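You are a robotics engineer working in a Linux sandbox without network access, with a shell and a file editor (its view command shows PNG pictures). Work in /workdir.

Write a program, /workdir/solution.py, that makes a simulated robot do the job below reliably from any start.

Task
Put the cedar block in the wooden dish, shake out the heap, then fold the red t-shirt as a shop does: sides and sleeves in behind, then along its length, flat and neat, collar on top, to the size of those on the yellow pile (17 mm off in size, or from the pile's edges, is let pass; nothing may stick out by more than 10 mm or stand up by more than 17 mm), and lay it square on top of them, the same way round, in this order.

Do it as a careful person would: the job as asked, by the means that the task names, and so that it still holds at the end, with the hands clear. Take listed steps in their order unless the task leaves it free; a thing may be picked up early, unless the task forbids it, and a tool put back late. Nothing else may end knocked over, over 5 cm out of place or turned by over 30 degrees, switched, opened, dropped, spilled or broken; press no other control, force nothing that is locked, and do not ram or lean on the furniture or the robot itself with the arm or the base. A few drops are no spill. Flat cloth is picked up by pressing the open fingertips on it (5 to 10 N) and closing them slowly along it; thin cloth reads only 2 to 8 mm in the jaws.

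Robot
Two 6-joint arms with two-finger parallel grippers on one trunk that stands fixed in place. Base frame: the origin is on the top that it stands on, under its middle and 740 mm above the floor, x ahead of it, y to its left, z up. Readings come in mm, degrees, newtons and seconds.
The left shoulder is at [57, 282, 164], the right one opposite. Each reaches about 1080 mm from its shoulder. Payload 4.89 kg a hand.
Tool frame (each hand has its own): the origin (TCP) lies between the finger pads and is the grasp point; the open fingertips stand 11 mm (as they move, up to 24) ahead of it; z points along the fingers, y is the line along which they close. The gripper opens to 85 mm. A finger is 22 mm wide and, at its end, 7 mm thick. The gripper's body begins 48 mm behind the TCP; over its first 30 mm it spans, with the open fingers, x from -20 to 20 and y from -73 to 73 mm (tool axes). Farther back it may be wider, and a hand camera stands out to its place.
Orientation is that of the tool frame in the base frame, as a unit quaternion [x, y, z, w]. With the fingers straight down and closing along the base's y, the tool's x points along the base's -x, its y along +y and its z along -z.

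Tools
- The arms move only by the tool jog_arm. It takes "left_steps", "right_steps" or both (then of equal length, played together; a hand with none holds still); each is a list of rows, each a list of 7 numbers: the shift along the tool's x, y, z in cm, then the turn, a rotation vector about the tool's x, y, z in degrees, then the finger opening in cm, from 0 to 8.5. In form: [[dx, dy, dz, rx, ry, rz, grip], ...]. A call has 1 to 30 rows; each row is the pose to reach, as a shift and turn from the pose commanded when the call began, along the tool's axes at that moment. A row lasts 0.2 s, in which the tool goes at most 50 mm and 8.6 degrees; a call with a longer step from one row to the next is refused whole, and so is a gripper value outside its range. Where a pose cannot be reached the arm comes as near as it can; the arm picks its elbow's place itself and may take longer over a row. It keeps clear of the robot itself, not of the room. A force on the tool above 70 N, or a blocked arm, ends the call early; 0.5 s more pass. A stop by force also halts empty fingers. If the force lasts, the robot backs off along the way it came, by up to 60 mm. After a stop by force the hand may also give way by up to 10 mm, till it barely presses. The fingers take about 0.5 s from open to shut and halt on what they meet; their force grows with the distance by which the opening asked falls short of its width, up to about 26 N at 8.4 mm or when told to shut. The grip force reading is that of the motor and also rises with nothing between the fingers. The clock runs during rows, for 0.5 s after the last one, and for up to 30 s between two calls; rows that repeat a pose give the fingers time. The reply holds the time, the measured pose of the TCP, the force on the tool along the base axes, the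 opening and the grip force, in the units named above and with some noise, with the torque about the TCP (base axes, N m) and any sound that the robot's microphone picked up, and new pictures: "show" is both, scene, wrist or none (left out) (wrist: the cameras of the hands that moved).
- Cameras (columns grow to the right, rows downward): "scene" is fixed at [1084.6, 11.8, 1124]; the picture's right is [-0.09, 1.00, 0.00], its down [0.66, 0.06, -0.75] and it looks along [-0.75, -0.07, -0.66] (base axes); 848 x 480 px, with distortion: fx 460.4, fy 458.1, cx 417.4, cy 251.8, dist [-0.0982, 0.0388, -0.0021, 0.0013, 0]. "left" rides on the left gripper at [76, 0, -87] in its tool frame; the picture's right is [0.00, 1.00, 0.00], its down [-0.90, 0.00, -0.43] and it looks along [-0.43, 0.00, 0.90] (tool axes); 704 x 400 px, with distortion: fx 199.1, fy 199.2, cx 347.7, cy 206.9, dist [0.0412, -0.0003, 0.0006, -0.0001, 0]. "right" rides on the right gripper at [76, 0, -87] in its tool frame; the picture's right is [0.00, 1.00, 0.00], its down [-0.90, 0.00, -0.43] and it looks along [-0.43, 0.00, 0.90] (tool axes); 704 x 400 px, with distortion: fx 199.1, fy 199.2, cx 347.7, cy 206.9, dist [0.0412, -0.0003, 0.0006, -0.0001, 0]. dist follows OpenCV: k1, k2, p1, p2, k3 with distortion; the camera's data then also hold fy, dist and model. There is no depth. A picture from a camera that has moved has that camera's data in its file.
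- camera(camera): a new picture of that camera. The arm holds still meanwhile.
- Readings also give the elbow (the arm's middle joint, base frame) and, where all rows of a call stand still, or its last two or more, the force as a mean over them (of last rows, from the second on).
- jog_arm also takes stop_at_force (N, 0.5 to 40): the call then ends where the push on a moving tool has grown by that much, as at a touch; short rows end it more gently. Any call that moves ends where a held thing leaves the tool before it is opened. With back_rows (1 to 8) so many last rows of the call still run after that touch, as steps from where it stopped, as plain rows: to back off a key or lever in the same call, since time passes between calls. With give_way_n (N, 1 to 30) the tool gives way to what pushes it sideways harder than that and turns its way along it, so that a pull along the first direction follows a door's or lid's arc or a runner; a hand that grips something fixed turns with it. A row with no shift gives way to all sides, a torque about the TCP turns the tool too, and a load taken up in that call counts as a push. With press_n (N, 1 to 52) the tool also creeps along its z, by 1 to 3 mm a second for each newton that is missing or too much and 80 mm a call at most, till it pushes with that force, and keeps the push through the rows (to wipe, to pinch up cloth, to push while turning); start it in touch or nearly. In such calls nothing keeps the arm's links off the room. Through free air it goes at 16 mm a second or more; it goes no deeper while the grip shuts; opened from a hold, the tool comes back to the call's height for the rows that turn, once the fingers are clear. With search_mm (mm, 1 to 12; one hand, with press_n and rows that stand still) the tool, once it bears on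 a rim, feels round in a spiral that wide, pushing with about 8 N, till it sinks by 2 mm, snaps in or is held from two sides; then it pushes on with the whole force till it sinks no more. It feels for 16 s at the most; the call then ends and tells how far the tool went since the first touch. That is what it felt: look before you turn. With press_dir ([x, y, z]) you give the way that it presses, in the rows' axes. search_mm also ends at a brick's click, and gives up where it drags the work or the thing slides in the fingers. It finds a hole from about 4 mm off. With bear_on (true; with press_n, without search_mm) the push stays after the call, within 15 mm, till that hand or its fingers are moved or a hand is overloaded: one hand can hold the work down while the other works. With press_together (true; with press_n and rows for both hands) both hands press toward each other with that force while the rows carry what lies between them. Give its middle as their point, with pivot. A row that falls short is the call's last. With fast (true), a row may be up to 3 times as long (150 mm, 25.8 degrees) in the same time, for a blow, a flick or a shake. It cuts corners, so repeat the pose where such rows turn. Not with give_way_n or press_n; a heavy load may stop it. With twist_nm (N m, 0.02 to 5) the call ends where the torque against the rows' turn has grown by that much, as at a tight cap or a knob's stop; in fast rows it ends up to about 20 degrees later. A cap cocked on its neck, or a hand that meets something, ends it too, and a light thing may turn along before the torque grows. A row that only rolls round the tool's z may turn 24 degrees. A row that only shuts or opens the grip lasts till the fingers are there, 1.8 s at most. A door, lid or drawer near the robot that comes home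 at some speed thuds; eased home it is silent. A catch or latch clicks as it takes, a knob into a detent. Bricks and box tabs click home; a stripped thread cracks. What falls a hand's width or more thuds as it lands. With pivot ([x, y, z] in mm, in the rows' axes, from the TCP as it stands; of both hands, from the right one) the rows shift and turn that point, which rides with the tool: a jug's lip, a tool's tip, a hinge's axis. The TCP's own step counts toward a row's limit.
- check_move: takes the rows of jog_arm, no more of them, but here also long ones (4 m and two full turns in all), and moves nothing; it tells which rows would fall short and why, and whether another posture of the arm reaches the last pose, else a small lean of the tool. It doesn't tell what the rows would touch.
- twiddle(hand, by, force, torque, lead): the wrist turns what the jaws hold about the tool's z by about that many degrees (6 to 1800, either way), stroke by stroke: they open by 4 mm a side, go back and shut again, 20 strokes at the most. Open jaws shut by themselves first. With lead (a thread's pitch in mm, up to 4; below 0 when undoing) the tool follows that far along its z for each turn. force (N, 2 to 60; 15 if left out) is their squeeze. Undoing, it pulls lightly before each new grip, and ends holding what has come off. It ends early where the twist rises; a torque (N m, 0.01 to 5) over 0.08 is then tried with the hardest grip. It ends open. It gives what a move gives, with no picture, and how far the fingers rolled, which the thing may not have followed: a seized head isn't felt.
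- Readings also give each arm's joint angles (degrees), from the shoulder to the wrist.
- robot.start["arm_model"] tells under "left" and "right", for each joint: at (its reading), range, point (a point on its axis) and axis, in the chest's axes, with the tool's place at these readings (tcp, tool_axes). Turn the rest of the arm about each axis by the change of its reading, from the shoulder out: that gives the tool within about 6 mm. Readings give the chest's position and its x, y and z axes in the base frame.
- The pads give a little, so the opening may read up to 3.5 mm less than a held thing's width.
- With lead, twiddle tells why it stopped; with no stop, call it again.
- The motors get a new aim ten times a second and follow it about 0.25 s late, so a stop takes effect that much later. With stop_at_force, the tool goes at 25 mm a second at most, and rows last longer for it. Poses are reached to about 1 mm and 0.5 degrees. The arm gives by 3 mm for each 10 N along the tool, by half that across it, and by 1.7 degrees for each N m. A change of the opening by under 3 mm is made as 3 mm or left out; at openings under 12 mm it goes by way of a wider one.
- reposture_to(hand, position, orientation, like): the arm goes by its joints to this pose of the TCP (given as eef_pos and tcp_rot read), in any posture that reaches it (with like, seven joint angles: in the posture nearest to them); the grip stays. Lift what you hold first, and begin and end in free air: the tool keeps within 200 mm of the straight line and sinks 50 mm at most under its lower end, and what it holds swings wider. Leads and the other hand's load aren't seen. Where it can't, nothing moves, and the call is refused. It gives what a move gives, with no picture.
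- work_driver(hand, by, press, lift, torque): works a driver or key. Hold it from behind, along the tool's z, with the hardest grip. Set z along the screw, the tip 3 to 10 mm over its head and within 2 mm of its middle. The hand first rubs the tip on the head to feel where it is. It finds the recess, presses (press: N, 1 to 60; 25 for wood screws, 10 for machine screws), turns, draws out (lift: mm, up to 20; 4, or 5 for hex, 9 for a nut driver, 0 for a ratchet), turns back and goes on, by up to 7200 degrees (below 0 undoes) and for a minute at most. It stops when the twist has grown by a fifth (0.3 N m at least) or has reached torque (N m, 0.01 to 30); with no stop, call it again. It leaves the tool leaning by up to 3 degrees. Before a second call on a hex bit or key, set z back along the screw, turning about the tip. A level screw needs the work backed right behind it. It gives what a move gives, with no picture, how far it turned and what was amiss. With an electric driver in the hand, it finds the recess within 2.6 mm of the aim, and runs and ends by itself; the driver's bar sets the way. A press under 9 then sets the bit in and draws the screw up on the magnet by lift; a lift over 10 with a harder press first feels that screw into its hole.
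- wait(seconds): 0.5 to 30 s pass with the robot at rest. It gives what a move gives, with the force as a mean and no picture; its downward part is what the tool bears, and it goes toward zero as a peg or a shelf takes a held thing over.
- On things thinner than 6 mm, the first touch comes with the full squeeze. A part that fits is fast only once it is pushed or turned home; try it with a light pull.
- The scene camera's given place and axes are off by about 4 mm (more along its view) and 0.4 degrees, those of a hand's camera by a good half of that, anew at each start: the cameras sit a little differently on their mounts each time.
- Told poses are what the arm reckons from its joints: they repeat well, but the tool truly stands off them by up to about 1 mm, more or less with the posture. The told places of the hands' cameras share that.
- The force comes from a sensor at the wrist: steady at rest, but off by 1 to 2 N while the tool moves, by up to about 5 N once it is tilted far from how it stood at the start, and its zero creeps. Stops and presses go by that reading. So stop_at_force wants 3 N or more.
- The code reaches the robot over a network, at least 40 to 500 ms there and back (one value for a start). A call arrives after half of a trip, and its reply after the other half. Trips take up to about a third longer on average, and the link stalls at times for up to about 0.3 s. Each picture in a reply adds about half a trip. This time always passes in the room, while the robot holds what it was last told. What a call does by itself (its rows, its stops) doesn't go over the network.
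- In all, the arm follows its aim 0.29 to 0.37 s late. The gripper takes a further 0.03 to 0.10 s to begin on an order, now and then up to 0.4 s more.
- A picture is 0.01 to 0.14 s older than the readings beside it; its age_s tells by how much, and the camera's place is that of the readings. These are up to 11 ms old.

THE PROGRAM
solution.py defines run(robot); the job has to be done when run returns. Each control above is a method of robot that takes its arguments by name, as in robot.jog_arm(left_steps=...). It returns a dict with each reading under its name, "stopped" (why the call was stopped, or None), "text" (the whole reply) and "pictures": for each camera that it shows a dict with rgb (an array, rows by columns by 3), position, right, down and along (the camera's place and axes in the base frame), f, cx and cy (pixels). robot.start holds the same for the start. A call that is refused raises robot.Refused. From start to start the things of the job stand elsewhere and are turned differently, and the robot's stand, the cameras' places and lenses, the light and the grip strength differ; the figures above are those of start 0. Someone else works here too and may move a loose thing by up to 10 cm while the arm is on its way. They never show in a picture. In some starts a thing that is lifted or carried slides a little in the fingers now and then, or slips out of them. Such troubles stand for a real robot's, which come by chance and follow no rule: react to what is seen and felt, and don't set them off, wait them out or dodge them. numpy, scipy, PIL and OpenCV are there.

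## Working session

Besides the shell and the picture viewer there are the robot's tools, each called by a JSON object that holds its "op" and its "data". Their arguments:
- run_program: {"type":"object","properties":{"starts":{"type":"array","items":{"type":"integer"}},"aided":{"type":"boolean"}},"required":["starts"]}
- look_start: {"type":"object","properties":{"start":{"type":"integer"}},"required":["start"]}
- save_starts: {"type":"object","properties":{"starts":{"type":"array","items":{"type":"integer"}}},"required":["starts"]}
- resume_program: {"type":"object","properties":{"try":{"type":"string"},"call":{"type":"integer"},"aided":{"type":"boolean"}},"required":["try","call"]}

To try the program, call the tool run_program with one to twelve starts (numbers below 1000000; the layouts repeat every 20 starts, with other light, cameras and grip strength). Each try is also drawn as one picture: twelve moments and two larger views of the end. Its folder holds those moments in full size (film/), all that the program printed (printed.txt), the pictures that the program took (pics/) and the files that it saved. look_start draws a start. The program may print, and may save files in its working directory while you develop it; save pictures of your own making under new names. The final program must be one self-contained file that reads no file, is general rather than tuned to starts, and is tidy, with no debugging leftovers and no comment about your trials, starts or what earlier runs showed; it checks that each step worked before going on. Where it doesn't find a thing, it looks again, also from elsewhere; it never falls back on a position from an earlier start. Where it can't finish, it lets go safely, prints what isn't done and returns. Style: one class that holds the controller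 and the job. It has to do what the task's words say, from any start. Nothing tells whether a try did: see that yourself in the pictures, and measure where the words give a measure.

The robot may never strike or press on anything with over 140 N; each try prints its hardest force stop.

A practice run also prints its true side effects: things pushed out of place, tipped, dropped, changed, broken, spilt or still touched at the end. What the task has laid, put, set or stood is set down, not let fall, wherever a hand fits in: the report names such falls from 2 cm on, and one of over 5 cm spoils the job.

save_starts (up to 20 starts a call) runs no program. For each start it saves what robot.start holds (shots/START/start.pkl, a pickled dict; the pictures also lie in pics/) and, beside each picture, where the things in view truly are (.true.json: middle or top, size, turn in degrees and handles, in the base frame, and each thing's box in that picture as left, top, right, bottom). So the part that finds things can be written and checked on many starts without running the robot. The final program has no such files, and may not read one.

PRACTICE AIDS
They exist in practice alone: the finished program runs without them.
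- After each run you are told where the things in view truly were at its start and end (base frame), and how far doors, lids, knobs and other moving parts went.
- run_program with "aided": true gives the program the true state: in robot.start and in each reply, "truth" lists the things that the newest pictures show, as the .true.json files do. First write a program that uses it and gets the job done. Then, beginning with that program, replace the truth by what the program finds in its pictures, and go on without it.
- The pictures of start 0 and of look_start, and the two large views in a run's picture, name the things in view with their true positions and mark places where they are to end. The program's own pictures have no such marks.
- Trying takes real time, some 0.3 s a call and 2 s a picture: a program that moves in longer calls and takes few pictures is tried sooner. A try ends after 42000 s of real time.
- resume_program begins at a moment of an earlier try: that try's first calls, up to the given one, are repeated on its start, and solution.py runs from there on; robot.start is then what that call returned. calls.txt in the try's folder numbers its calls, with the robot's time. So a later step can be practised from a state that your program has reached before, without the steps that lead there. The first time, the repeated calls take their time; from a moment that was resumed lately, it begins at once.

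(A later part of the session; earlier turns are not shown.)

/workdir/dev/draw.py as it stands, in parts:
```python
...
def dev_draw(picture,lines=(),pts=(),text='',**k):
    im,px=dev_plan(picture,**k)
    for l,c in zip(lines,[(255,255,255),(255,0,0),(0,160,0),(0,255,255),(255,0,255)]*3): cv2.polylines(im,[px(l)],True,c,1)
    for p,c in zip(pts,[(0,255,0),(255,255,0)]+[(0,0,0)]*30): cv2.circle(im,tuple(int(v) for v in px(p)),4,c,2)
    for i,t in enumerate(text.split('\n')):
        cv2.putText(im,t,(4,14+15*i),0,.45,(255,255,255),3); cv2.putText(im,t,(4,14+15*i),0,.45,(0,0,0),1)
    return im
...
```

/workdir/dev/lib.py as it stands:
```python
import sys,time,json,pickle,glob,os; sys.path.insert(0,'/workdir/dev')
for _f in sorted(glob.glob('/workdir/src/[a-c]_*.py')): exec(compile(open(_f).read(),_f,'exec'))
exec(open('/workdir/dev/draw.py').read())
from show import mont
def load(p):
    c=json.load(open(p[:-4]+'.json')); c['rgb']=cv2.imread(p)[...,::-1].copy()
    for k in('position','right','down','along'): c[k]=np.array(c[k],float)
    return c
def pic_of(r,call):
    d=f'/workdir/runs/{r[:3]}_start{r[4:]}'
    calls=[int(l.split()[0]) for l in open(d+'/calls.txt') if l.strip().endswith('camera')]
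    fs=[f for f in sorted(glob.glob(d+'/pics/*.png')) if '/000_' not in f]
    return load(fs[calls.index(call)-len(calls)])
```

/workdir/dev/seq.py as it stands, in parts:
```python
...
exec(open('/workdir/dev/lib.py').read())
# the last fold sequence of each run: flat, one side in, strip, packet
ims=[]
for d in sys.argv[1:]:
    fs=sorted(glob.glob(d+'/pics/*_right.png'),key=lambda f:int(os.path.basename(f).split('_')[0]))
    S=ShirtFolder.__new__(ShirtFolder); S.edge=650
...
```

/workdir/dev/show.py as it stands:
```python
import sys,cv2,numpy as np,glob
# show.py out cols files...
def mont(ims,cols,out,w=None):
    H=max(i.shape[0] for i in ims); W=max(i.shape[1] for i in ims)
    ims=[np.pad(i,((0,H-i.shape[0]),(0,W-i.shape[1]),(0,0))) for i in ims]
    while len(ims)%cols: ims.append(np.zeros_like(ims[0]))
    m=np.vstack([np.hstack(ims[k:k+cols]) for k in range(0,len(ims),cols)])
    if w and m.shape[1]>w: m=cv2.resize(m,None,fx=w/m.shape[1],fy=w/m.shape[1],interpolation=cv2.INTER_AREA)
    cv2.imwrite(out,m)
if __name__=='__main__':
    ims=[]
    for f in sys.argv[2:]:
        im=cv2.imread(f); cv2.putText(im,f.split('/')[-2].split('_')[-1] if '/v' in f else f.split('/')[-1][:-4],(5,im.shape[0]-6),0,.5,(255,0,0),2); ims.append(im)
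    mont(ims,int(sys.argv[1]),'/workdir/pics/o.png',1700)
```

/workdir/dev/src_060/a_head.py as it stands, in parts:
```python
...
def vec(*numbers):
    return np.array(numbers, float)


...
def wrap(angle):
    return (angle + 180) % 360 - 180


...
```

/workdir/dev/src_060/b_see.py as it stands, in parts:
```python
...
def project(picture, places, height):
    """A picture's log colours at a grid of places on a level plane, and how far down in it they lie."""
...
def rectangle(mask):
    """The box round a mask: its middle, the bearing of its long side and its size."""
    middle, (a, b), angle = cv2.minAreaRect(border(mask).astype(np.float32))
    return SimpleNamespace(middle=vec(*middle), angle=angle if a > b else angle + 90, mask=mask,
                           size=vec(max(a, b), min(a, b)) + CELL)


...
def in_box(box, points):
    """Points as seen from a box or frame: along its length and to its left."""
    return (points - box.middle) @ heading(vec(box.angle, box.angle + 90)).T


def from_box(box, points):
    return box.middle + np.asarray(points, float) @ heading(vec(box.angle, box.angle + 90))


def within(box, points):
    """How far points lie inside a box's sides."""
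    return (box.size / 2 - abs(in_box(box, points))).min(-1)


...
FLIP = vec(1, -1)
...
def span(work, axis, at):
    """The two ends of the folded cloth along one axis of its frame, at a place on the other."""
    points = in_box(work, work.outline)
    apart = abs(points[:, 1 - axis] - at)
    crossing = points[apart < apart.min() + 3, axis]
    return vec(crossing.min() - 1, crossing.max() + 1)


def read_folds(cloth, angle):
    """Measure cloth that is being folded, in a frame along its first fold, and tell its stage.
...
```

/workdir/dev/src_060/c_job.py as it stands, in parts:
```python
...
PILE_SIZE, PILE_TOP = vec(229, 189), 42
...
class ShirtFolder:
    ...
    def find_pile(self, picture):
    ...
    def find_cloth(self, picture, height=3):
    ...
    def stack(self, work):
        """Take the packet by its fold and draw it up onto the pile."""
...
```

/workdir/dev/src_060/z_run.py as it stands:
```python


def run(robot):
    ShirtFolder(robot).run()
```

View /workdir/pics/o.png

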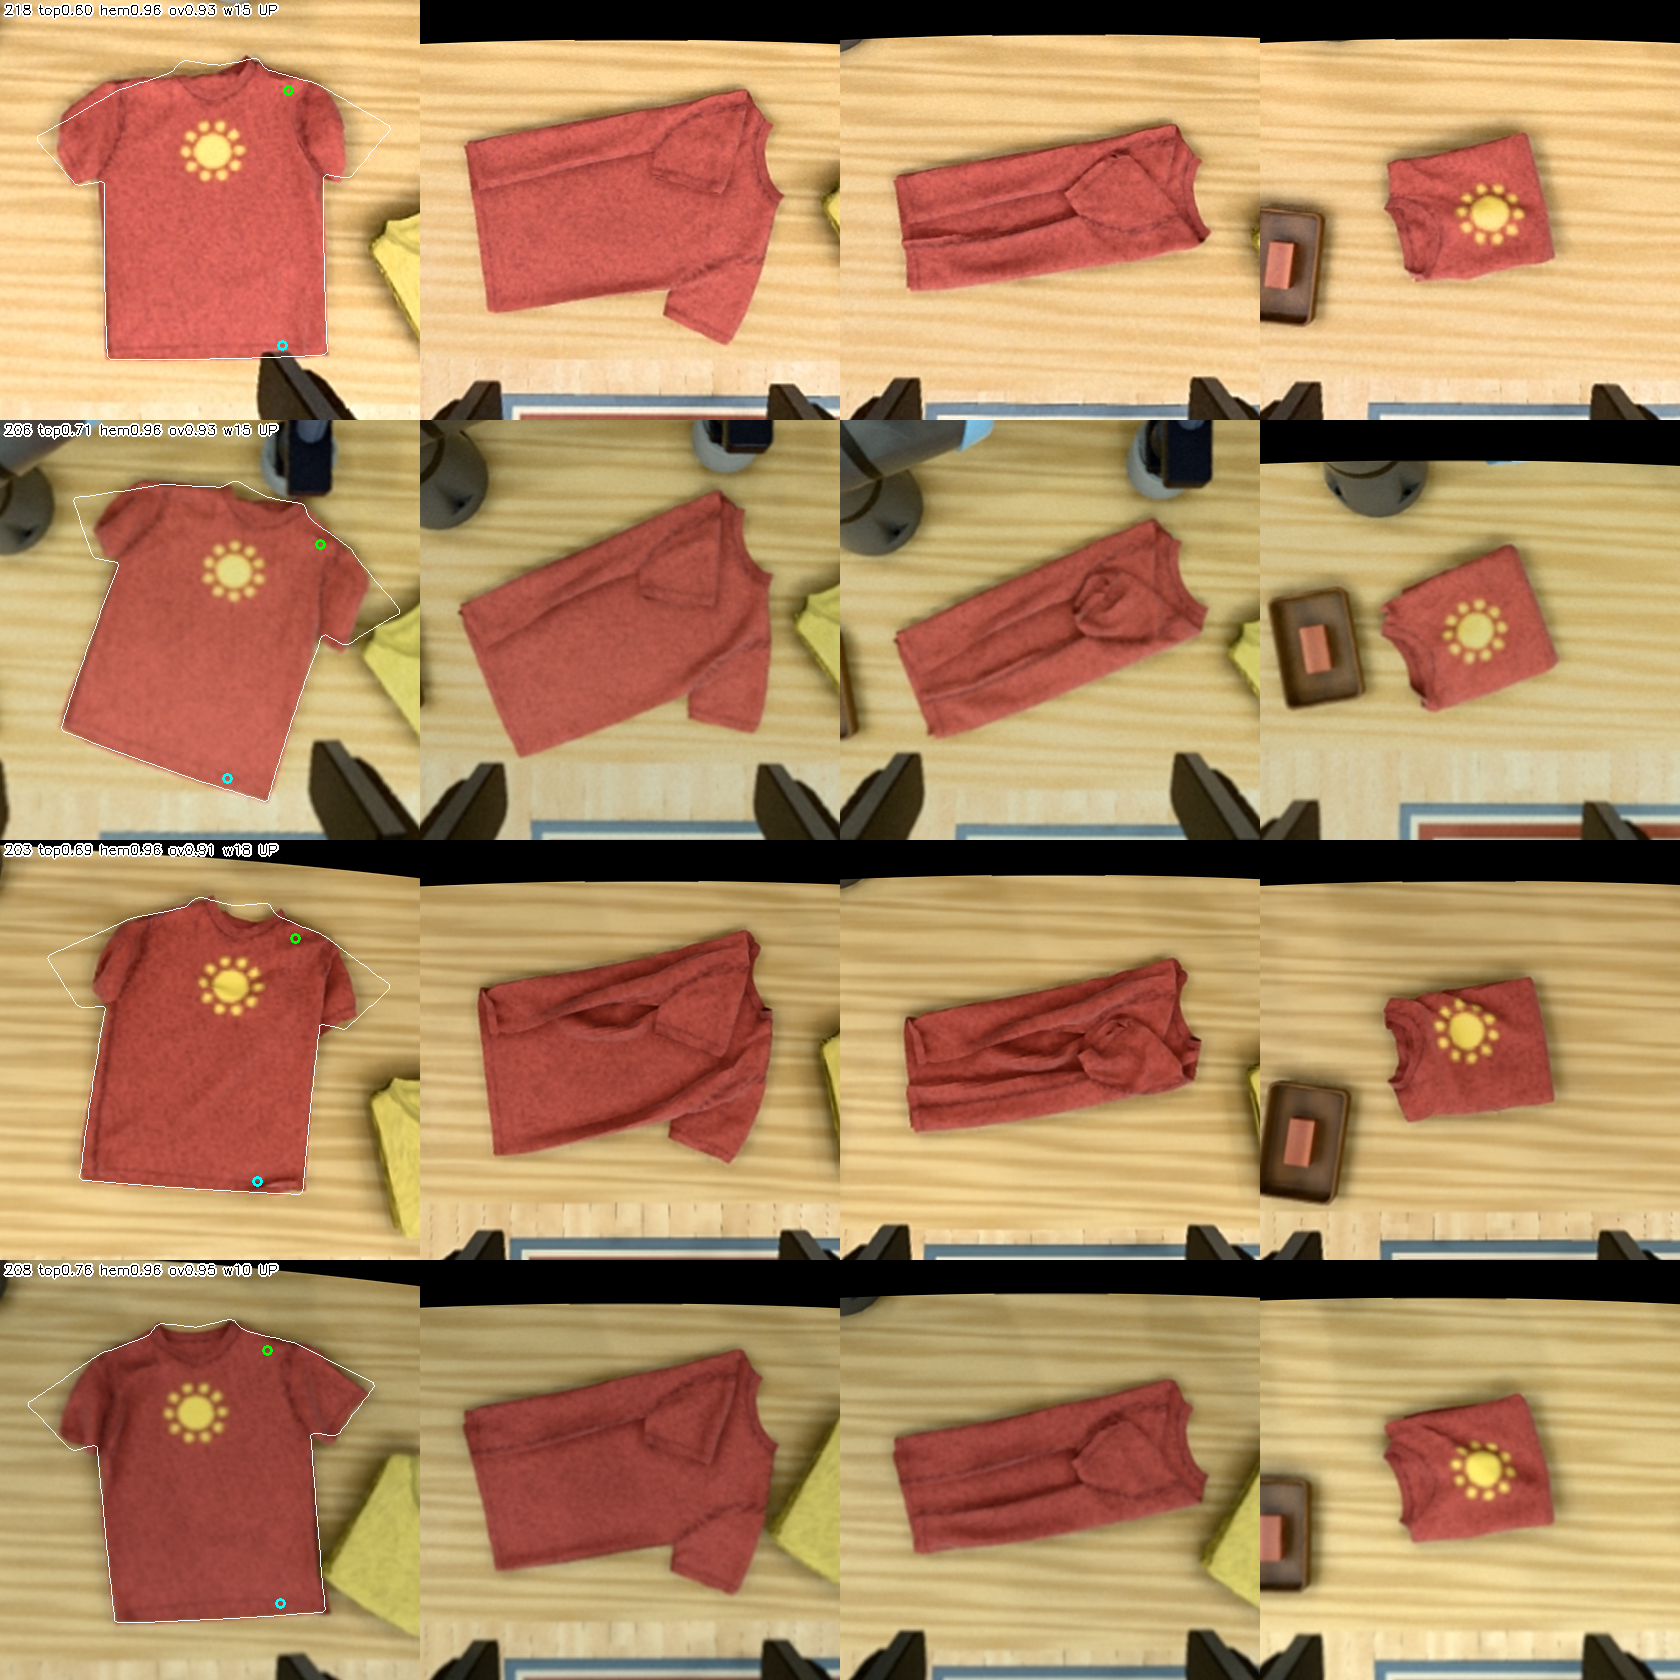

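```bash
cd /workdir; cat > dev/allpk.py <<'EOF'
import sys
exec(open('/workdir/dev/lib.py').read())
# every on-pile picture (left camera, high) of runs
ims=[]
for d in sys.argv[1:]:
    fs=sorted(glob.glob(d+'/pics/*_left.png'),key=lambda f:int(os.path.basename(f).split('_')[0]))
    S=ShirtFolder.__new__(ShirtFolder); S.edge=650
    pile=None; last=-9
    for f in fs[1:]:
        p=load(f); n=int(os.path.basename(f).split('_')[0])
        if not 400<p['position'][2]<470: continue
        q=S.find_pile(p)
        c=S.find_cloth(p,PILE_TOP+10)
        if q is not None and (c is None or within(q,c.middle)<0): pile=q; continue
        if c is None or pile is None or n-last==1: continue
        last=n
        w=read_folds(c,pile.angle+180)
        pts=in_box(pile,w.outline); off=np.array([pts.max(0),-pts.min(0)])-PILE_SIZE/2
        t='%s #%d %.0fx%.0f off %s'%(d.split('start')[-1],n,*w.size,np.round(off.ravel()).astype(int))
        t2='out %.0f ang %.1f mid %s'%(-within(w,w.outline).min(),wrap(w.angle-pile.angle-180),np.round(in_box(pile,w.middle)))
        print(t,t2,w.stage,'pile',np.round(pile.middle),round(pile.angle))
        m=pile.middle
        box=lambda b,s:from_box(b,np.array([(1,1),(1,-1),(-1,-1),(-1,1)])*s/2)
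        ims.append(dev_draw(p,[box(pile,PILE_SIZE)],text=t+'\n'+t2,height=50,box=(m[0]-165,m[0]+165,m[1]-165,m[1]+165),s=1))
mont(ims,5,'/workdir/pics/o.png',1700)
EOF
python3 dev/allpk.py runs/060_start2* > /tmp/a.txt; cat /tmp/a.txt; python3 dev/allpk.py runs/060_start203 runs/060_start216 >/dev/null
```

```text
200 #161 224x183 off [ -1  10  -6 -10] out 3 ang 0.2 mid [ 3. 10.] packet pile [471. 260.] 171
200 #171 227x185 off [ 1 11 -4 -9] out 4 ang 0.1 mid [3. 9.] packet pile [471. 260.] 171
201 #127 234x186 off [ 7  4 -4 -5] out 2 ang 0.2 mid [5. 4.] packet pile [413. 152.] 186
201 #137 233x189 off [ 7  6 -4 -2] out 1 ang -0.1 mid [6. 4.] packet pile [413. 152.] 186
203 #141 237x194 off [ 7 -6  0 14] out 1 ang -2.8 mid [ 3. -7.] packet pile [462. 273.] 191
203 #150 236x194 off [ 8 -5  0 17] out 2 ang -2.8 mid [ 3. -9.] packet pile [462. 273.] 191
203 #286 231x188 off [ 1 -6  0 15] out 1 ang -3.6 mid [  2. -12.] packet pile [461. 275.] 191
203 #295 230x190 off [ 3 -5  0 19] out 3 ang -4.2 mid [  3. -13.] packet pile [461. 275.] 191
203 #433 233x191 off [ 8  1 -6  9] out 6 ang 0.0 mid [ 7. -5.] packet pile [463. 271.] 191
203 #441 235x193 off [10  3 -6  9] out 5 ang -0.1 mid [ 8. -4.] packet pile [463. 271.] 191
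206 #259 226x188 off [-7 -6  1 13] out 4 ang -4.6 mid [-1. -6.] packet pile [298. 210.] 214
206 #268 228x192 off [-6 -4  4 13] out 4 ang -3.5 mid [-2. -5.] packet pile [298. 210.] 214
208 #117 227x197 off [ 5  5 -5  5] out 2 ang 1.9 mid [ 5. -1.] packet pile [448. 220.] 149
208 #128 224x201 off [ 1  5 -7  6] out 0 ang 0.6 mid [ 4. -1.] packet pile [448. 220.] 149
210 #237 231x194 off [ 6  4 -7  4] out 2 ang -1.2 mid [7. 1.] packet pile [303. 320.] 202
210 #246 231x196 off [ 7  5 -7  5] out 2 ang -2.1 mid [8. 0.] packet pile [303. 320.] 202
211 #136 235x199 off [ 8  2 -5  9] out 1 ang 0.9 mid [ 5. -3.] packet pile [446. 253.] 182
211 #146 235x200 off [10  2 -6 10] out 0 ang -0.1 mid [ 8. -4.] packet pile [446. 253.] 182
214 #203 232x193 off [-3  1  3  8] out 3 ang -0.5 mid [-3. -2.] packet pile [313. 278.] 173
214 #212 233x196 off [-3  3  3  8] out 2 ang -1.0 mid [-3. -1.] packet pile [313. 278.] 173
215 #177 232x187 off [ 4 -7 -3 11] out 4 ang -2.5 mid [ 6. -6.] packet pile [331. 200.] 189
215 #186 234x189 off [ 4 -5 -2 11] out 4 ang -2.7 mid [ 5. -5.] packet pile [331. 200.] 189
216 #475 227x193 off [ 3 -8 -2 19] out 2 ang -4.5 mid [  2. -12.] packet pile [420. 292.] 179
216 #484 230x197 off [ 5 -6  1 21] out 4 ang -5.1 mid [  2. -10.] packet pile [420. 292.] 179
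216 #612 234x188 off [ 2 -3  0  7] out 1 ang -2.7 mid [ 2. -5.] packet pile [420. 296.] 180
216 #620 237x191 off [ 4 -1  2  9] out 2 ang -3.3 mid [ 3. -6.] packet pile [420. 296.] 180
218 #319 223x191 off [  0   0 -10  10] out 4 ang -2.4 mid [ 5. -5.] packet pile [437. 301.] 209
218 #328 223x190 off [ 0 -1 -9 12] out 5 ang -2.7 mid [ 6. -5.] packet pile [437. 301.] 209
219 #129 227x193 off [ 1 -2 -6 11] out 5 ang -1.8 mid [ 4. -7.] packet pile [397. 114.] 187
219 #139 228x194 off [ 3 -1 -6 12] out 4 ang -0.7 mid [ 5. -7.] packet pile [397. 114.] 187
```

View /workdir/pics/o.png

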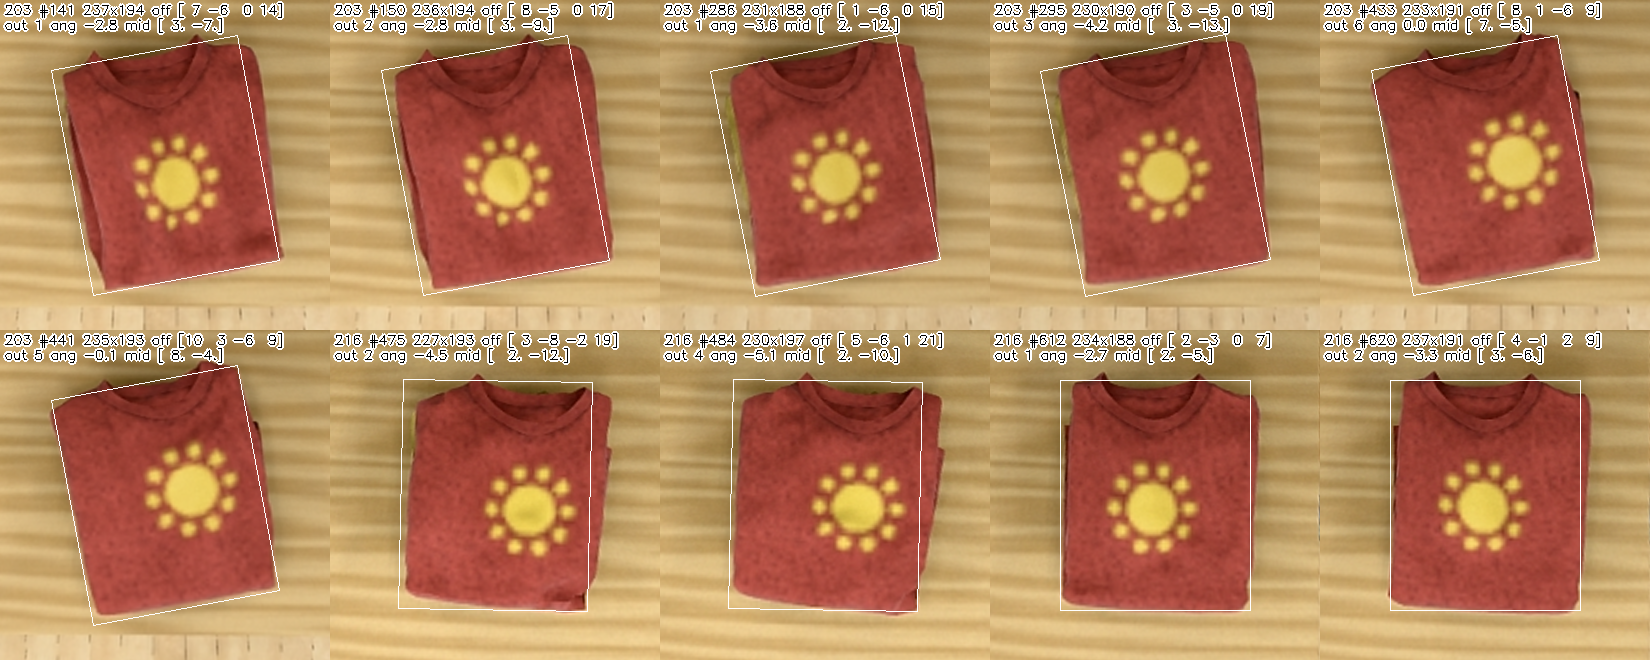

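```bash
cd /workdir; ls -d runs/04[0-4]* | tr '\n' ' '; for r in 041 042 043 044 060; do f=$(ls -d runs/${r}_* | head -1); echo; echo $f; grep -n "^ONTO_PILE" $f/solution.py; grep -n -A3 "for back, turn in" $f/solution.py; grep -n "end = frame(from_box(goal" $f/solution.py; done; python3 dev/allpk.py runs/044_start* 2>&1 | tail -40
```

```text
runs/040_start116 runs/041_start116 runs/042_start140 runs/042_start141 runs/042_start143 runs/042_start145 runs/042_start146 runs/042_start147 runs/042_start149 runs/042_start150 runs/042_start153 runs/042_start154 runs/042_start155 runs/042_start159 runs/043_start154 runs/043_start160 runs/043_start162 runs/043_start164 runs/043_start166 runs/043_start168 runs/043_start170 runs/043_start171 runs/043_start173 runs/043_start176 runs/043_start177 runs/043_start178 runs/044_start181 runs/044_start182 runs/044_start183 runs/044_start184 runs/044_start185 runs/044_start187 runs/044_start189 runs/044_start192 runs/044_start193 runs/044_start195 runs/044_start197 runs/044_start199 
runs/041_start116
1229:        for back, turn in ((300, 35), (285, 22), (260, 30), (245, 22), (225, 30), (205, 35)):
1230-            swing = np.array([(-back, -150, 105, turn + 25), (-back, -30, 105, turn), (5 - back, 22, 105, turn / 3),
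1231-                              (0.7 * (195 - back) - 195, 22, 95, -4)])
1232-            swing[:, :2] += 165 * heading(swing[:, 3])
1205:        end = frame(from_box(goal, pair.mean(0) - (7, 0)), goal.angle)

runs/042_start140
569:ONTO_PILE = np.array([(-74, 5, 136, -3), (-36, 2, 112, -2), (-7, 1, 74, -1.5), (1, 1, 62, -1.5), (0, 1, 54, -1.5)])
1252:        for back, turn in ((300, 35), (285, 22), (260, 30), (245, 22), (225, 30), (205, 35)):
1253-            swing = np.array([(-back, -150, 105, turn + 25), (-back, -30, 105, turn),
1254-                              (5 - back, 22, 105, turn / 3), (-58 - 0.7 * back, 22, 120, -4)])
1255-            swing[:, :2] += 165 * heading(swing[:, 3])
1228:        end = frame(from_box(goal, pair.mean(0) - (5, 0)), goal.angle)

runs/043_start154
573:ONTO_PILE = np.array([(-74, 5, 136, -3), (-36, 2, 112, -2), (-7, 1, 74, -1.5), (1, 1, 62, -1.5), (0, 1, 54, -1.5)])
1274:        for back, turn in ((300, 35), (285, 22), (260, 30), (245, 22), (225, 30), (205, 35)):
1275-            swing = np.array([(-back, -150, 105, turn + 25), (-back, -30, 105, turn),
1276-                              (5 - back, 22, 105, turn / 3), (-58 - 0.7 * back, 22, 120, -4)])
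1277-            swing[:, :2] += 165 * heading(swing[:, 3])
1250:        end = frame(from_box(goal, pair.mean(0) - (8, 0)), goal.angle)

runs/044_start181
573:ONTO_PILE = np.array([(-74, 5, 136, -3), (-36, 2, 112, -2), (-7, 1, 74, -1.5), (1, 1, 62, -1.5), (0, 1, 54, -1.5)])
1275:        for back, turn in ((300, 35), (285, 22), (260, 30), (245, 22), (225, 30), (205, 35)):
1276-            swing = np.array([(-back, -150, 105, turn + 25), (-back, -30, 105, turn),
1277-                              (5 - back, 22, 105, turn / 3), (-58 - 0.7 * back, 22, 120, -4)])
1278-            swing[:, :2] += 165 * heading(swing[:, 3])
1250:        end = frame(from_box(goal, pair.mean(0) - (8, 0)), goal.angle)

runs/060_start200
573:ONTO_PILE = np.array([(-74, 5, 136, -3), (-36, 2, 112, -2), (-7, 1, 74, -1.5), (1, 1, 62, -1.5), (0, 1, 54, -1.5)])
1277:        for back, turn in ((300, 35), (285, 22), (260, 30), (245, 22), (225, 30), (205, 35)):
1278-            swing = np.array([(-back, -150, 105, turn + 25), (-back, -30, 105, turn),
1279-                              (5 - back, 22, 105, turn / 3), (-58 - 0.7 * back, 22, 120, -4)])
1280-            swing[:, :2] += 165 * heading(swing[:, 3])
1252:        end = frame(from_box(goal, pair.mean(0) - (8, 0)), goal.angle)
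181 #163 229x184 off [-2 -2  0  3] out 3 ang -0.4 mid [-1. -2.] packet pile [419. 151.] 186
181 #213 232x191 off [-2  1  3  3] out 2 ang -0.3 mid [-3.  0.] packet pile [419. 151.] 186
181 #223 232x191 off [-2  1  2  3] out 2 ang -0.4 mid [-2.  0.] packet pile [419. 151.] 186
182 #162 228x184 off [ 3 -3 -7  0] out 1 ang -0.8 mid [ 5. -1.] packet pile [452. 227.] 183
182 #212 228x188 off [ 3 -1 -6  1] out 0 ang -0.8 mid [ 5. -0.] packet pile [452. 227.] 183
182 #222 228x188 off [ 3 -1 -6  1] out 0 ang -0.8 mid [ 5. -0.] packet pile [452. 227.] 183
183 #155 226x190 off [ 2  1 -7  4] out 1 ang -0.7 mid [ 4. -1.] packet pile [462. 270.] 190
183 #205 227x190 off [ 0  0 -4  5] out 2 ang -0.4 mid [ 2. -2.] packet pile [462. 270.] 190
183 #215 228x191 off [ 0  0 -4  4] out 2 ang -0.1 mid [ 2. -1.] packet pile [462. 270.] 190
184 #221 229x182 off [-2 -4  3  3] out 4 ang -1.4 mid [-3. -4.] packet pile [422. 212.] 180
184 #270 231x186 off [-4  0  7  4] out 3 ang -1.4 mid [-6. -2.] packet pile [422. 212.] 180
184 #280 231x185 off [-4  0  6  4] out 3 ang -1.4 mid [-6. -1.] packet pile [422. 212.] 180
185 #192 238x190 off [ 5 -1  8  7] out 0 ang -2.7 mid [-1. -4.] packet pile [478. 231.] 183
185 #241 239x192 off [ 3 -1 10  9] out 1 ang -2.7 mid [-4. -4.] packet pile [478. 231.] 183
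185 #251 240x192 off [ 5  1 10  9] out 1 ang -3.0 mid [-3. -5.] packet pile [478. 231.] 183
187 #169 221x176 off [-2 -2 -6  2] out 4 ang -2.2 mid [ 2. -2.] packet pile [474. 173.] 180
187 #218 222x179 off [-2  0 -3  2] out 4 ang -2.2 mid [ 0. -1.] packet pile [474. 173.] 180
187 #229 221x180 off [-4  0 -3  2] out 4 ang -2.2 mid [ 0. -0.] packet pile [474. 173.] 180
189 #139 246x198 off [ 8  1  7 10] out 1 ang 0.1 mid [ 0. -5.] packet pile [442. 282.] 200
189 #189 245x201 off [ 8  3  7 11] out 2 ang 0.7 mid [ 1. -5.] packet pile [442. 282.] 200
189 #200 244x201 off [ 8  3  7 11] out 1 ang 0.9 mid [ 1. -5.] packet pile [442. 282.] 200
192 #125 230x199 off [-2  8  2  4] out 1 ang 0.3 mid [-2.  2.] packet pile [452. 237.] 187
192 #176 229x200 off [-2 11  2  4] out 3 ang 1.8 mid [-3.  2.] packet pile [452. 237.] 187
192 #187 229x200 off [-2 12  3  3] out 3 ang 1.7 mid [-3.  2.] packet pile [452. 237.] 187
193 #197 229x191 off [ 1  6 -3  2] out 3 ang 1.6 mid [ 2. -0.] packet pile [445. 149.] 164
193 #245 233x193 off [ 1  8 -2  4] out 4 ang 2.1 mid [ 1. -0.] packet pile [445. 149.] 164
193 #256 233x194 off [ 1  9 -2  3] out 5 ang 2.0 mid [1. 1.] packet pile [445. 149.] 164
197 #153 226x194 off [-2 10 -2  4] out 8 ang 0.5 mid [ 0. -1.] packet pile [412. 296.] 165
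197 #203 230x193 off [-2 12  2  3] out 11 ang 1.0 mid [-2. -1.] packet pile [412. 296.] 165
197 #214 229x194 off [-2 11  1  4] out 9 ang 1.2 mid [-2. -1.] packet pile [412. 296.] 165
199 #134 226x192 off [ 8 10 -8 -2] out 2 ang 2.2 mid [8. 6.] packet pile [393. 113.] 187
199 #185 227x196 off [ 6 11 -9  3] out 2 ang 2.9 mid [7. 5.] packet pile [393. 113.] 187
199 #195 228x196 off [ 8 12 -9  3] out 2 ang 3.3 mid [7. 5.] packet pile [393. 113.] 187
```

```bash
cd /workdir; cat dev/build.py; ls dev dev/exp; cat dev/exp/lab2.py; nproc
```

```text
import sys,glob
parts=[open(f).read() for f in sorted(glob.glob('/workdir/src/[a-y]_*.py'))]
if sys.argv[1]=='final': parts.append(open('/workdir/src/z_run.py').read())
else:
    parts+=['\n'+open('/workdir/dev/'+f).read() for f in('draw.py','wrap.py','exp/'+sys.argv[1]+'.py')]
    if len(sys.argv)>2: parts.append('def experiment(J):\n'+''.join('    '+l+'\n' for l in sys.argv[2].split('\n')))
open('/workdir/solution.py','w').write(''.join(parts)); compile(''.join(parts),'s','exec')
dev:
alldry.sh
allpk.py
base.py
build.py
calib.py
cam.py
cuff.py
drag.py
draw.py
dry.py
dryb.py
e1.py
ed.py
endchk.py
exp
feas.py
feas2.py
feas3.py
fin.sh
fit.py
hm2.py
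hmap.py
kin.py
l.sh
last.sh
lay.py
lg.py
lib.py
marg.py
peek.py
res.sh
seq.py
show.py
src_015
src_036
src_038
src_042
src_043
src_044
src_060
stat.py
vis.py
wk.py
wrap.py
z.py
zs.py

dev/exp:
all.py
block.py
calib.py
d1.py
d3.py
dbg.py
flat.py
foldlib.py
lab.py
lab2.py
st.py
t1.py
twice.py
unfold.py
def setup(J):
    J.edge=624.; J.pile=mkbox((442,281),200.4,PILE_SIZE); J.dish=mkbox((447,-488),18.4,DISH_SIZE); J.work=frame(vec(361,-99),101.6); DEV.step='fold'
def trial(J,tops=(.37,.37),n=10,p=2,skew=0,side=0,lead=0,share_in=1,L=245,reach=145):
    """tops: (+v hand, -v hand)"""
    setup(J); work=J.see_work()
    low, high = (np.median([span(work, 1, u).mean() for u in stations]) for stations in ((-190, -175, -150), (130, 150, 170)))
    fold = work.size[0] / 2 - L
    feet = np.array([(span(work, 0, high + v)[1] - 27, high + v) for v in (76,-76)])
    option=(feet, feet * -FLIP + (2 * fold, low - high - 2)); choices=[]
    for order in ([0, 1], [1, 0]):
        feet, targets = from_box(work, option)[:, order]
        way = unit((targets - feet).sum(0))
        twist = wrap(2 * (bearing(way) + 90 - line_of(feet))) / 2
        stance, cost = J.stance_for(feet - way * 14, (twist,), -1.5, lean=-5 * way, drift=10 * way)
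        choices.append((cost, stance, way, targets, order))
    _, stance, way, targets, order = min(choices, key=lambda choice: choice[0])
    J.pinch(stance, way); arcs={}; S=np.linspace(0,1,3*n+1)[1:]; v=heading(work.angle+90)
    for hand,target,k in zip(HANDS,targets,order):
        start=J.at[hand]; chord=target-start[:2]; s=S+lead*(k-.5)*np.sin(np.pi*S)
        arcs[hand]=np.array([pose(start[:2]+chord*(1-np.cos(np.pi*f))/2+side*v*np.sin(np.pi*f**2),tops[k]*length(chord)*np.sin(np.pi*f)**p*(1+skew*np.cos(np.pi*f))+16*f**.5,start[3],0,start[4:6]*(1-f)) for f in s])
    a,b=(arcs[HANDS[order.index(k)]] for k in(0,1)); W=length(a[-1,:2]-b[-1,:2]); d=a[:,:3]-b[:,:3]; across=d[:,:2]@v; need=across-np.sqrt(np.maximum(W**2-(length(d)**2-across**2),1)); need=np.maximum(need,0)
    b[:,:2]+=np.outer(need*share_in,v); a[:,:2]-=np.outer(need*(1-share_in),v)
    paths,room=J.plan({h:list(arcs[h]) for h in HANDS}); paths=quick(J,paths,reach); note('paths',{h:_r(paths[h][:,:6]) for h in HANDS},room)
    t=J.reply['time_s']; J.play(paths,room,fast=True); note('took',J.reply['time_s']-t)
    J.check_grip(); J.release(STROKE,way); J.work=frame(from_box(work,(fold-L/2-15,0)),work.angle)
    w=J.see_work(); T=DEV.truth['red t-shirt']; C=np.array(T['own_corners'])
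    msg='RESULT %s z%d size %s turn %.1f hems %s cuffs %s'%(dict(tops=tops,n=n,p=p,skew=skew,side=side,lead=lead,reach=reach),T['top_z'],_r(w.size),w.angle-work.angle,_r(in_box(w,C[:2,:2])),_r(in_box(w,C[2:,:2]))); note(msg); builtins.print(msg)

def quick(J,paths,reach):
    paths={h:np.vstack([J.at[h],q]) for h,q in paths.items()}; keep=[len(paths['left'])-1]*2
    while keep[0]: keep.insert(0,next(i for i in range(keep[0]) if all(rows_needed(q[[i,keep[0]]],reach,24)==1 for q in paths.values())))
    return {h:q[keep[1:]] for h,q in paths.items()}
def stereo(J,name,hand,w,floor,h,half):
    mid=w.middle if floor else from_box(w,(80,0))
    pics=[J.look(hand,mid+s,h) for s in((-70,-55),(-70,55),(-10,0))]
    places=from_box(w,np.stack(np.meshgrid(np.arange(-half,half,1.5),np.arange(-105,105,1.5)),-1)); H=floor+np.arange(0,44,2); ag=[]
    for z in H:
        im=np.array([project(p,places,z)[0].mean(-1) for p in pics]); g=ndimage.gaussian_filter(im,(0,.7,.7))-ndimage.gaussian_filter(im,(0,3,3)); g/=np.sqrt(ndimage.gaussian_filter(g**2,(0,3,3)))+1e-3; ag.append(ndimage.gaussian_filter(g.mean(0)**2,5))
    Z=ndimage.median_filter(H[np.argmax(ag,0)],5)
    col=cv2.applyColorMap(np.clip((Z-floor-6*(floor>0))/30*255,0,255).astype(np.uint8),cv2.COLORMAP_JET)
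    tex=np.clip(np.exp(project(pics[2],places,floor+14)[0])-6,0,255)[...,::-1].astype(np.uint8)
    z=DEV.truth['red t-shirt']['top_z']; t=cv2.resize(np.vstack([tex,col]),None,fx=1.4,fy=1.4); cv2.putText(t,'%s z%d'%(name,z),(2,12),0,.45,(0,0,0),1); cv2.imwrite('s%03d_%s.png'%(DEV.calls,name),t)
    note('STEREO',name,z,_r(np.percentile(Z[within(w,places)>22],[10,50,90,97])))

def finish(J):
    J.stack(J.work); w=J.see_work(); stereo(J,'raw','left',w,42,190,126); J.pat(w); stereo(J,'pat','left',w,42,190,126); J.check_packet(13)
2
```

```bash
cd /workdir; (timeout 550 python3 dev/allpk.py runs/042_start* > /tmp/a42.txt 2>&1 &  timeout 550 python3 dev/allpk.py runs/043_start* > /tmp/a43.txt 2>&1; wait); cat /tmp/a42.txt /tmp/a43.txt | awk '{n=substr($2,2)+0; if($1!=s || n-l>70) print; s=$1; l=n}' | cut -c1-110; cat dev/wrap.py
```

```text
140 #183 226x174 off [-10  -6   3  -3] out 5 ang -4.4 mid [-6. -1.] packet pile [476. 258.] 168
141 #128 221x183 off [-8 -1  0 -1] out 2 ang -1.6 mid [-4.  2.] packet pile [419. 155.] 185
143 #118 227x184 off [-3  5  0 -4] out 5 ang 1.8 mid [-1.  3.] packet pile [463. 274.] 191
145 #119 231x188 off [-5 11  3 -4] out 6 ang 2.1 mid [-4.  6.] packet pile [475. 232.] 182
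147 #176 226x189 off [-10   0   8   2] out 0 ang 2.1 mid [-10.  -2.] packet pile [478. 178.] 180
149 #118 234x180 off [ 3 -3 -3 -2] out 1 ang -2.2 mid [4. 0.] packet pile [439. 285.] 201
153 #171 232x180 off [ 0 -5 -2  6] out 6 ang -4.3 mid [ 1. -4.] packet pile [442. 150.] 163
155 #139 225x177 off [-12 -11   5   6] out 6 ang -1.8 mid [-8. -9.] packet pile [334. 197.] 187
159 #153 229x188 off [-1  0  0  3] out 3 ang 2.2 mid [-1. -2.] packet pile [397. 113.] 187
154 #156 221x192 off [-8 -1  0  7] out -0 ang -1.9 mid [-4. -5.] packet pile [318. 274.] 173
160 #143 218x188 off [ -3  -5 -11   7] out 3 ang -0.9 mid [ 4. -6.] packet pile [471. 263.] 171
160 #261 227x193 off [-2  3 -3  8] out 5 ang -0.8 mid [ 1. -4.] packet pile [472. 266.] 171
162 #126 238x198 off [-1  6  3 11] out 6 ang 2.4 mid [-3. -6.] packet pile [456. 228.] 182
162 #239 235x188 off [ 6 -4 -1 10] out 5 ang 0.5 mid [ 4. -9.] packet pile [458. 230.] 181
164 #142 222x190 off [ 0  7 -4 -1] out 1 ang 2.2 mid [2. 6.] packet pile [422. 213.] 180
164 #246 225x184 off [-2  6  0 -5] out 1 ang 1.6 mid [-0.  5.] packet pile [424. 214.] 179
166 #225 236x183 off [ 0 -6 11 14] out 5 ang -5.7 mid [-3. -6.] packet pile [296. 209.] 215
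168 #171 234x196 off [6 5 1 9] out 2 ang -5.4 mid [ 2. -2.] packet pile [450. 221.] 150
170 #252 226x195 off [-2  8  1  5] out 2 ang 3.5 mid [-3.  0.] packet pile [303. 320.] 202
171 #238 232x203 off [ 3  6 -6 15] out 6 ang 2.0 mid [ 4. -9.] None pile [448. 254.] 182
173 #140 231x190 off [ 4  6 -4  1] out 7 ang -1.3 mid [5. 1.] packet pile [446. 148.] 163
176 #234 234x178 off [ 5  0 -1 -7] out 2 ang 0.0 mid [3. 3.] packet pile [419. 286.] 180
177 #125 226x185 off [-11  30  12  -7] out 1 ang 11.0 mid [-17.  22.] packet pile [407. 298.] 164
178 #186 236x188 off [6 2 0 0] out 1 ang 1.4 mid [ 2. -1.] packet pile [434. 303.] 207
import time, builtins, traceback, functools
_log=open('log.txt','w'); _t0=time.time(); DEV=SimpleNamespace(pic=None,n=0,truth={},calls=0,job=None,depth=0,quiet=False)
def note(*a): builtins.print('%3d %5.0f %5.0f'%(DEV.calls,DEV.job.reply['time_s'] if DEV.job else 0,time.time()-_t0),*a,file=_log,flush=True)
print=note
def _r(x,n=0):
    if isinstance(x,dict): return {k:_r(v,n) for k,v in x.items()}
    if isinstance(x,(list,tuple)): return [_r(v,n) for v in x]
    if isinstance(x,np.ndarray): return (np.round(x).astype(int) if n==0 else np.round(x,n)).tolist()
    if isinstance(x,(float,np.floating)): return round(float(x),1)
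    if isinstance(x,SimpleNamespace): return _r({k:v for k,v in vars(x).items() if k in('middle','angle','size','floor')})
    return x
class Spy:
    def __init__(s,r): s.r=r; s.start=r.start; s.Refused=r.Refused
    def __getattr__(s,n):
        def f(**k):
            r=getattr(s.r,n)(**k); DEV.calls+=1
            for l in r['text'].split('\n'):
                if not l.startswith(('time_s','left_','right_','chest','left joints','right joints','picture','stops so','taken','hardest')) and l.strip() and 'as much as was asked' not in l: note('  TEXT',l[:250])
            if r.get('truth'): DEV.truth.update({t['name']+('2' if t['name'].startswith('folded') and t['centre'][2]<20 else ''):t for t in(r['truth']['things'] if isinstance(r['truth'],dict) else r['truth'])})
            if n=='camera': DEV.pic=r['pictures'][k['camera']]
            return r
        return f
def dev_truth():
    t=DEV.truth.get('red t-shirt')
    return t and {k:_r(np.array(t[k])) if k!='lies_open' else t[k] for k in('lies_open','top_z','own_corners','neck') if k in t}
def dev_save(name,im):
    if not DEV.quiet: cv2.imwrite('v%03d_%s.jpg'%(DEV.calls,name),im)
def dev_state(J): return ' '.join('%s%s o=%.1f F%s'%(h[0],_r(J.at[h][:6]),J.opening(h),_r(np.array(J.reply[h+'_ft_force']))) for h in HANDS)
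def hook(name,before=None,after=None):
    f=getattr(ShirtFolder,name)
    @functools.wraps(f)
    def g(J,*a,**k):
        if before: before(J,*a,**k)
        r=f(J,*a,**k)
        if after: after(J,r,*a,**k)
        return r
    setattr(ShirtFolder,name,g)
def mkbox(c,a,size):
    b=SimpleNamespace(middle=vec(*c[:2]),angle=a,size=size); b.mask=within(b,GRID)>0; return b
def scene(J,name): dev_save(name,cv2.resize(np.asarray(J.robot.camera(camera='scene')['pictures']['scene']['rgb'])[200:440,280:640,::-1],None,fx=1.5,fy=1.5,interpolation=cv2.INTER_CUBIC)); note(name,dev_truth())
def _cloth(J,r,p,height=3):
    DEV.cloth=r; DEV.level=height
    if r is not None:
        DEV.cpic=p
        if height==3: note('cloth',dev_shirt(r),'whole' if r.whole else 'CUT',dev_truth())
def _draw(J,pts=(),name='look'):
    c=DEV.cloth
    if not DEV.quiet and DEV.level==3: dev_save(name,dev_draw(DEV.cpic,[border(c.mask),dev_out(c.fit)],pts,'%d %s %s\n%s'%(DEV.calls,name,DEV.truth.get('red t-shirt',{}).get('lies_open',''),dev_shirt(c)),box=(J.edge-640,J.edge+30,-520,280),s=2.4))
def _work(J,w):
    st=np.linspace(-w.size[0]/2+35,w.size[0]/2-35,8); sp=np.array([span(w,1,u) for u in st]); g=frame(J.pile.middle,J.pile.angle+180); near=length(w.middle-J.pile.middle)<60; q=in_box(g,w.outline)
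    ex='' if not near else 'ONPILE %s off %s turn %.1f'%(_r((np.array([q.max(0),-q.min(0)])-PILE_SIZE/2).T.ravel()),_r(in_box(g,w.middle)),wrap(w.angle-g.angle))
    note('work',w.stage,'UP' if DEV.cloth.face_up else 'dn',_r(w),'R',_r(sp[:,0]),'L',_r(sp[:,1]),ex,dev_truth())
    if not DEV.quiet:
        b=J.pile if near else w; R=from_box(b,np.array([(1,1),(1,-1),(-1,-1),(-1,1)])*(PILE_SIZE if near else w.size)/2); h=270 if w.size[0]>300 else 170; m=w.middle
        dev_save('work',dev_draw(DEV.cpic,[R[:1],R],(),'%d %s %s z%s\n%s'%(DEV.calls,w.stage,_r(w.size),DEV.truth.get('red t-shirt',{}).get('top_z',''),ex[7:]),height=DEV.level,box=(m[0]-h,m[0]+h,m[1]-h,m[1]+h),s=h/165))
DEV.level=0; DEV.step=''
hook('find_cloth',after=_cloth); hook('see_work',after=_work)
for _n in('find_pile','find_dish','find_block'): hook(_n,after=lambda J,r,p,n=_n:note(n,_r(r)))
hook('relay',before=lambda J,*s:setattr(DEV,'step','relay'))
hook('pinch',before=lambda J,*a,**k:DEV.step=='relay' and note('== relay'))
for _n in('draw_out','open_up','take_block','first_side','second_side','collar_down','stack','tow'): hook(_n,before=lambda J,*a,n=_n,**k:(setattr(DEV,'step',n),note('==',DEV.step)))
hook('pinch',before=lambda J,st,*a,**k:_draw(J,[st[h][:2] for h in HANDS if h in st],DEV.step),after=lambda J,r,*a,**k:note('pinched',dev_state(J)))
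hook('hang',after=lambda J,r,*a,**k:note('hung',_r(J.hold()),dev_state(J)))
hook('plan_lay',after=lambda J,r,*a,**k:note('lay at',_r(r[0])))
hook('release',before=lambda J,*a,**k:note('release',dev_state(J)))
hook('survey',after=lambda J,r:note('edge',J.edge))
hook('play',before=lambda J,p,room,**k:room<0 and note('  room',_r(room),{h:[_r(q[0]),_r(q[-1])] for h,q in p.items()}))
_relief=relief
def relief(*a):
    h=_relief(*a); note('relief',_r(np.percentile(h,[5,50,90,98,100])),dev_truth()); return h
hook('carry',before=lambda J,st,*a,**k:DEV.step=='stack' and note('route',_r(J.hold()),_r(np.array(st)[:,:4])))
def run(robot):
    J=DEV.job=ShirtFolder(Spy(robot))
    try: experiment(J); builtins.print('ok',round(J.reply['time_s']),round(time.time()-_t0))
    except Exception as e:
        note(traceback.format_exc()); builtins.print('FAIL',repr(e)[:150],round(J.reply['time_s']),round(time.time()-_t0))
def _tight(J,p,room,**k):
    if room<-3 and len(p)==2:
        r=pair_room(p,J.edge); i=r.argmin()
        for j in range(max(i-2,0),min(i+3,len(r))): note('   tight',j,len(r),_r(p['left'][j,:6]),_r(p['right'][j,:6]),_r(r[j]),[_r(arm_room(h,p[h][[j]],J.edge)[1]) for h in HANDS])
hook('play',before=_tight)
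```

```bash
cd /workdir; cat > dev/seq2.py <<'EOF'
import sys
exec(open('/workdir/dev/lib.py').read())
# aligned views: one side in, strip, packet, in the frame of the first
def view(p,w,u=(-235,240),v=(-215,135),s=1.45):
    G=from_box(w,np.stack(np.meshgrid(np.arange(u[1],u[0],-s),np.arange(v[1],v[0],-s),indexing='ij'),-1))
    im=np.ascontiguousarray(np.clip(np.exp(project(p,G,7)[0])-6,0,255)[...,::-1].astype(np.uint8))
    return im,lambda q:(int((v[1]-q[1])/s),int((u[1]-q[0])/s))
ims=[]
for d in sys.argv[1:]:
    fs=sorted(glob.glob(d+'/pics/*_right.png'),key=lambda f:int(os.path.basename(f).split('_')[0]))
    S=ShirtFolder.__new__(ShirtFolder); S.edge=650
    P=[load(f) for f in fs[-14:]]
    k=max(i for i,p in enumerate(P) if p['position'][2]>540)
    c=S.find_cloth(P[k+1],7); a=rectangle(c.mask).angle
    ws=[read_folds(c,a+t) for t in (0,180,15,195,-15,165)]; ws=[w for w in ws if w.stage=='one side in']
    if not ws: print(d,'none'); continue
    work=ws[0]
    points = in_box(work, work.outline); fold = work.size[1] / 2
    hem = np.median([span(work, 0, fold - v)[0] for v in range(30, 210, 15)])
    side = np.median([span(work, 1, hem + u)[0] for u in range(15, 65, 8)])
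    cuff = points[(points @ vec(0.1, -1)).argmax()]
    feet = np.array([(hem + 16, side + 22), cuff + (0, 32)])
    targets = feet * FLIP + 2 * np.outer((max(fold - 175, side + 50), fold - 190), (0, 1))
    print(d[-3:],'cuff',np.round(cuff-(hem,fold-96)),'side',round(side-fold+96),'len',work.size.round())
    row=[]
    for j in (1,2,3):
        im,px=view(P[k+j],work,v=(fold-345 if j==1 else fold-220,fold+15))
        for q in (*feet,*targets): cv2.circle(im,px(q),3,(0,255,0),1)
        for vv in (0,96,190): cv2.line(im,px((240,fold-vv)),px((-235,fold-vv)),(255,255,255),1) if vv!=96 else cv2.line(im,px((240,fold-vv)),px((200,fold-vv)),(255,255,255),1)
        row.append(im)
    im=np.hstack(row); cv2.putText(im,d[-3:],(160,320),0,.6,(0,0,0),2); ims.append(im)
mont(ims,3,'/workdir/pics/o.png',1750)
EOF
python3 dev/seq2.py runs/060_start*
```

```text
200 cuff [ 324. -247.] side -143 len [438. 245.]
201 cuff [ 313. -242.] side -125 len [441. 238.]
203 cuff [ 318. -215.] side -148 len [431. 244.]
206 cuff [ 319. -241.] side -144 len [440. 249.]
208 cuff [ 326. -240.] side -141 len [434. 245.]
210 cuff [ 315. -240.] side -159 len [440. 257.]
211 cuff [ 314. -245.] side -147 len [435. 250.]
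214 cuff [ 326. -235.] side -150 len [437. 248.]
215 cuff [ 317. -243.] side -151 len [446. 250.]
216 cuff [ 321. -247.] side -155 len [441. 257.]
218 cuff [ 320. -255.] side -155 len [449. 256.]
219 cuff [ 324. -238.] side -136 len [431. 240.]
```

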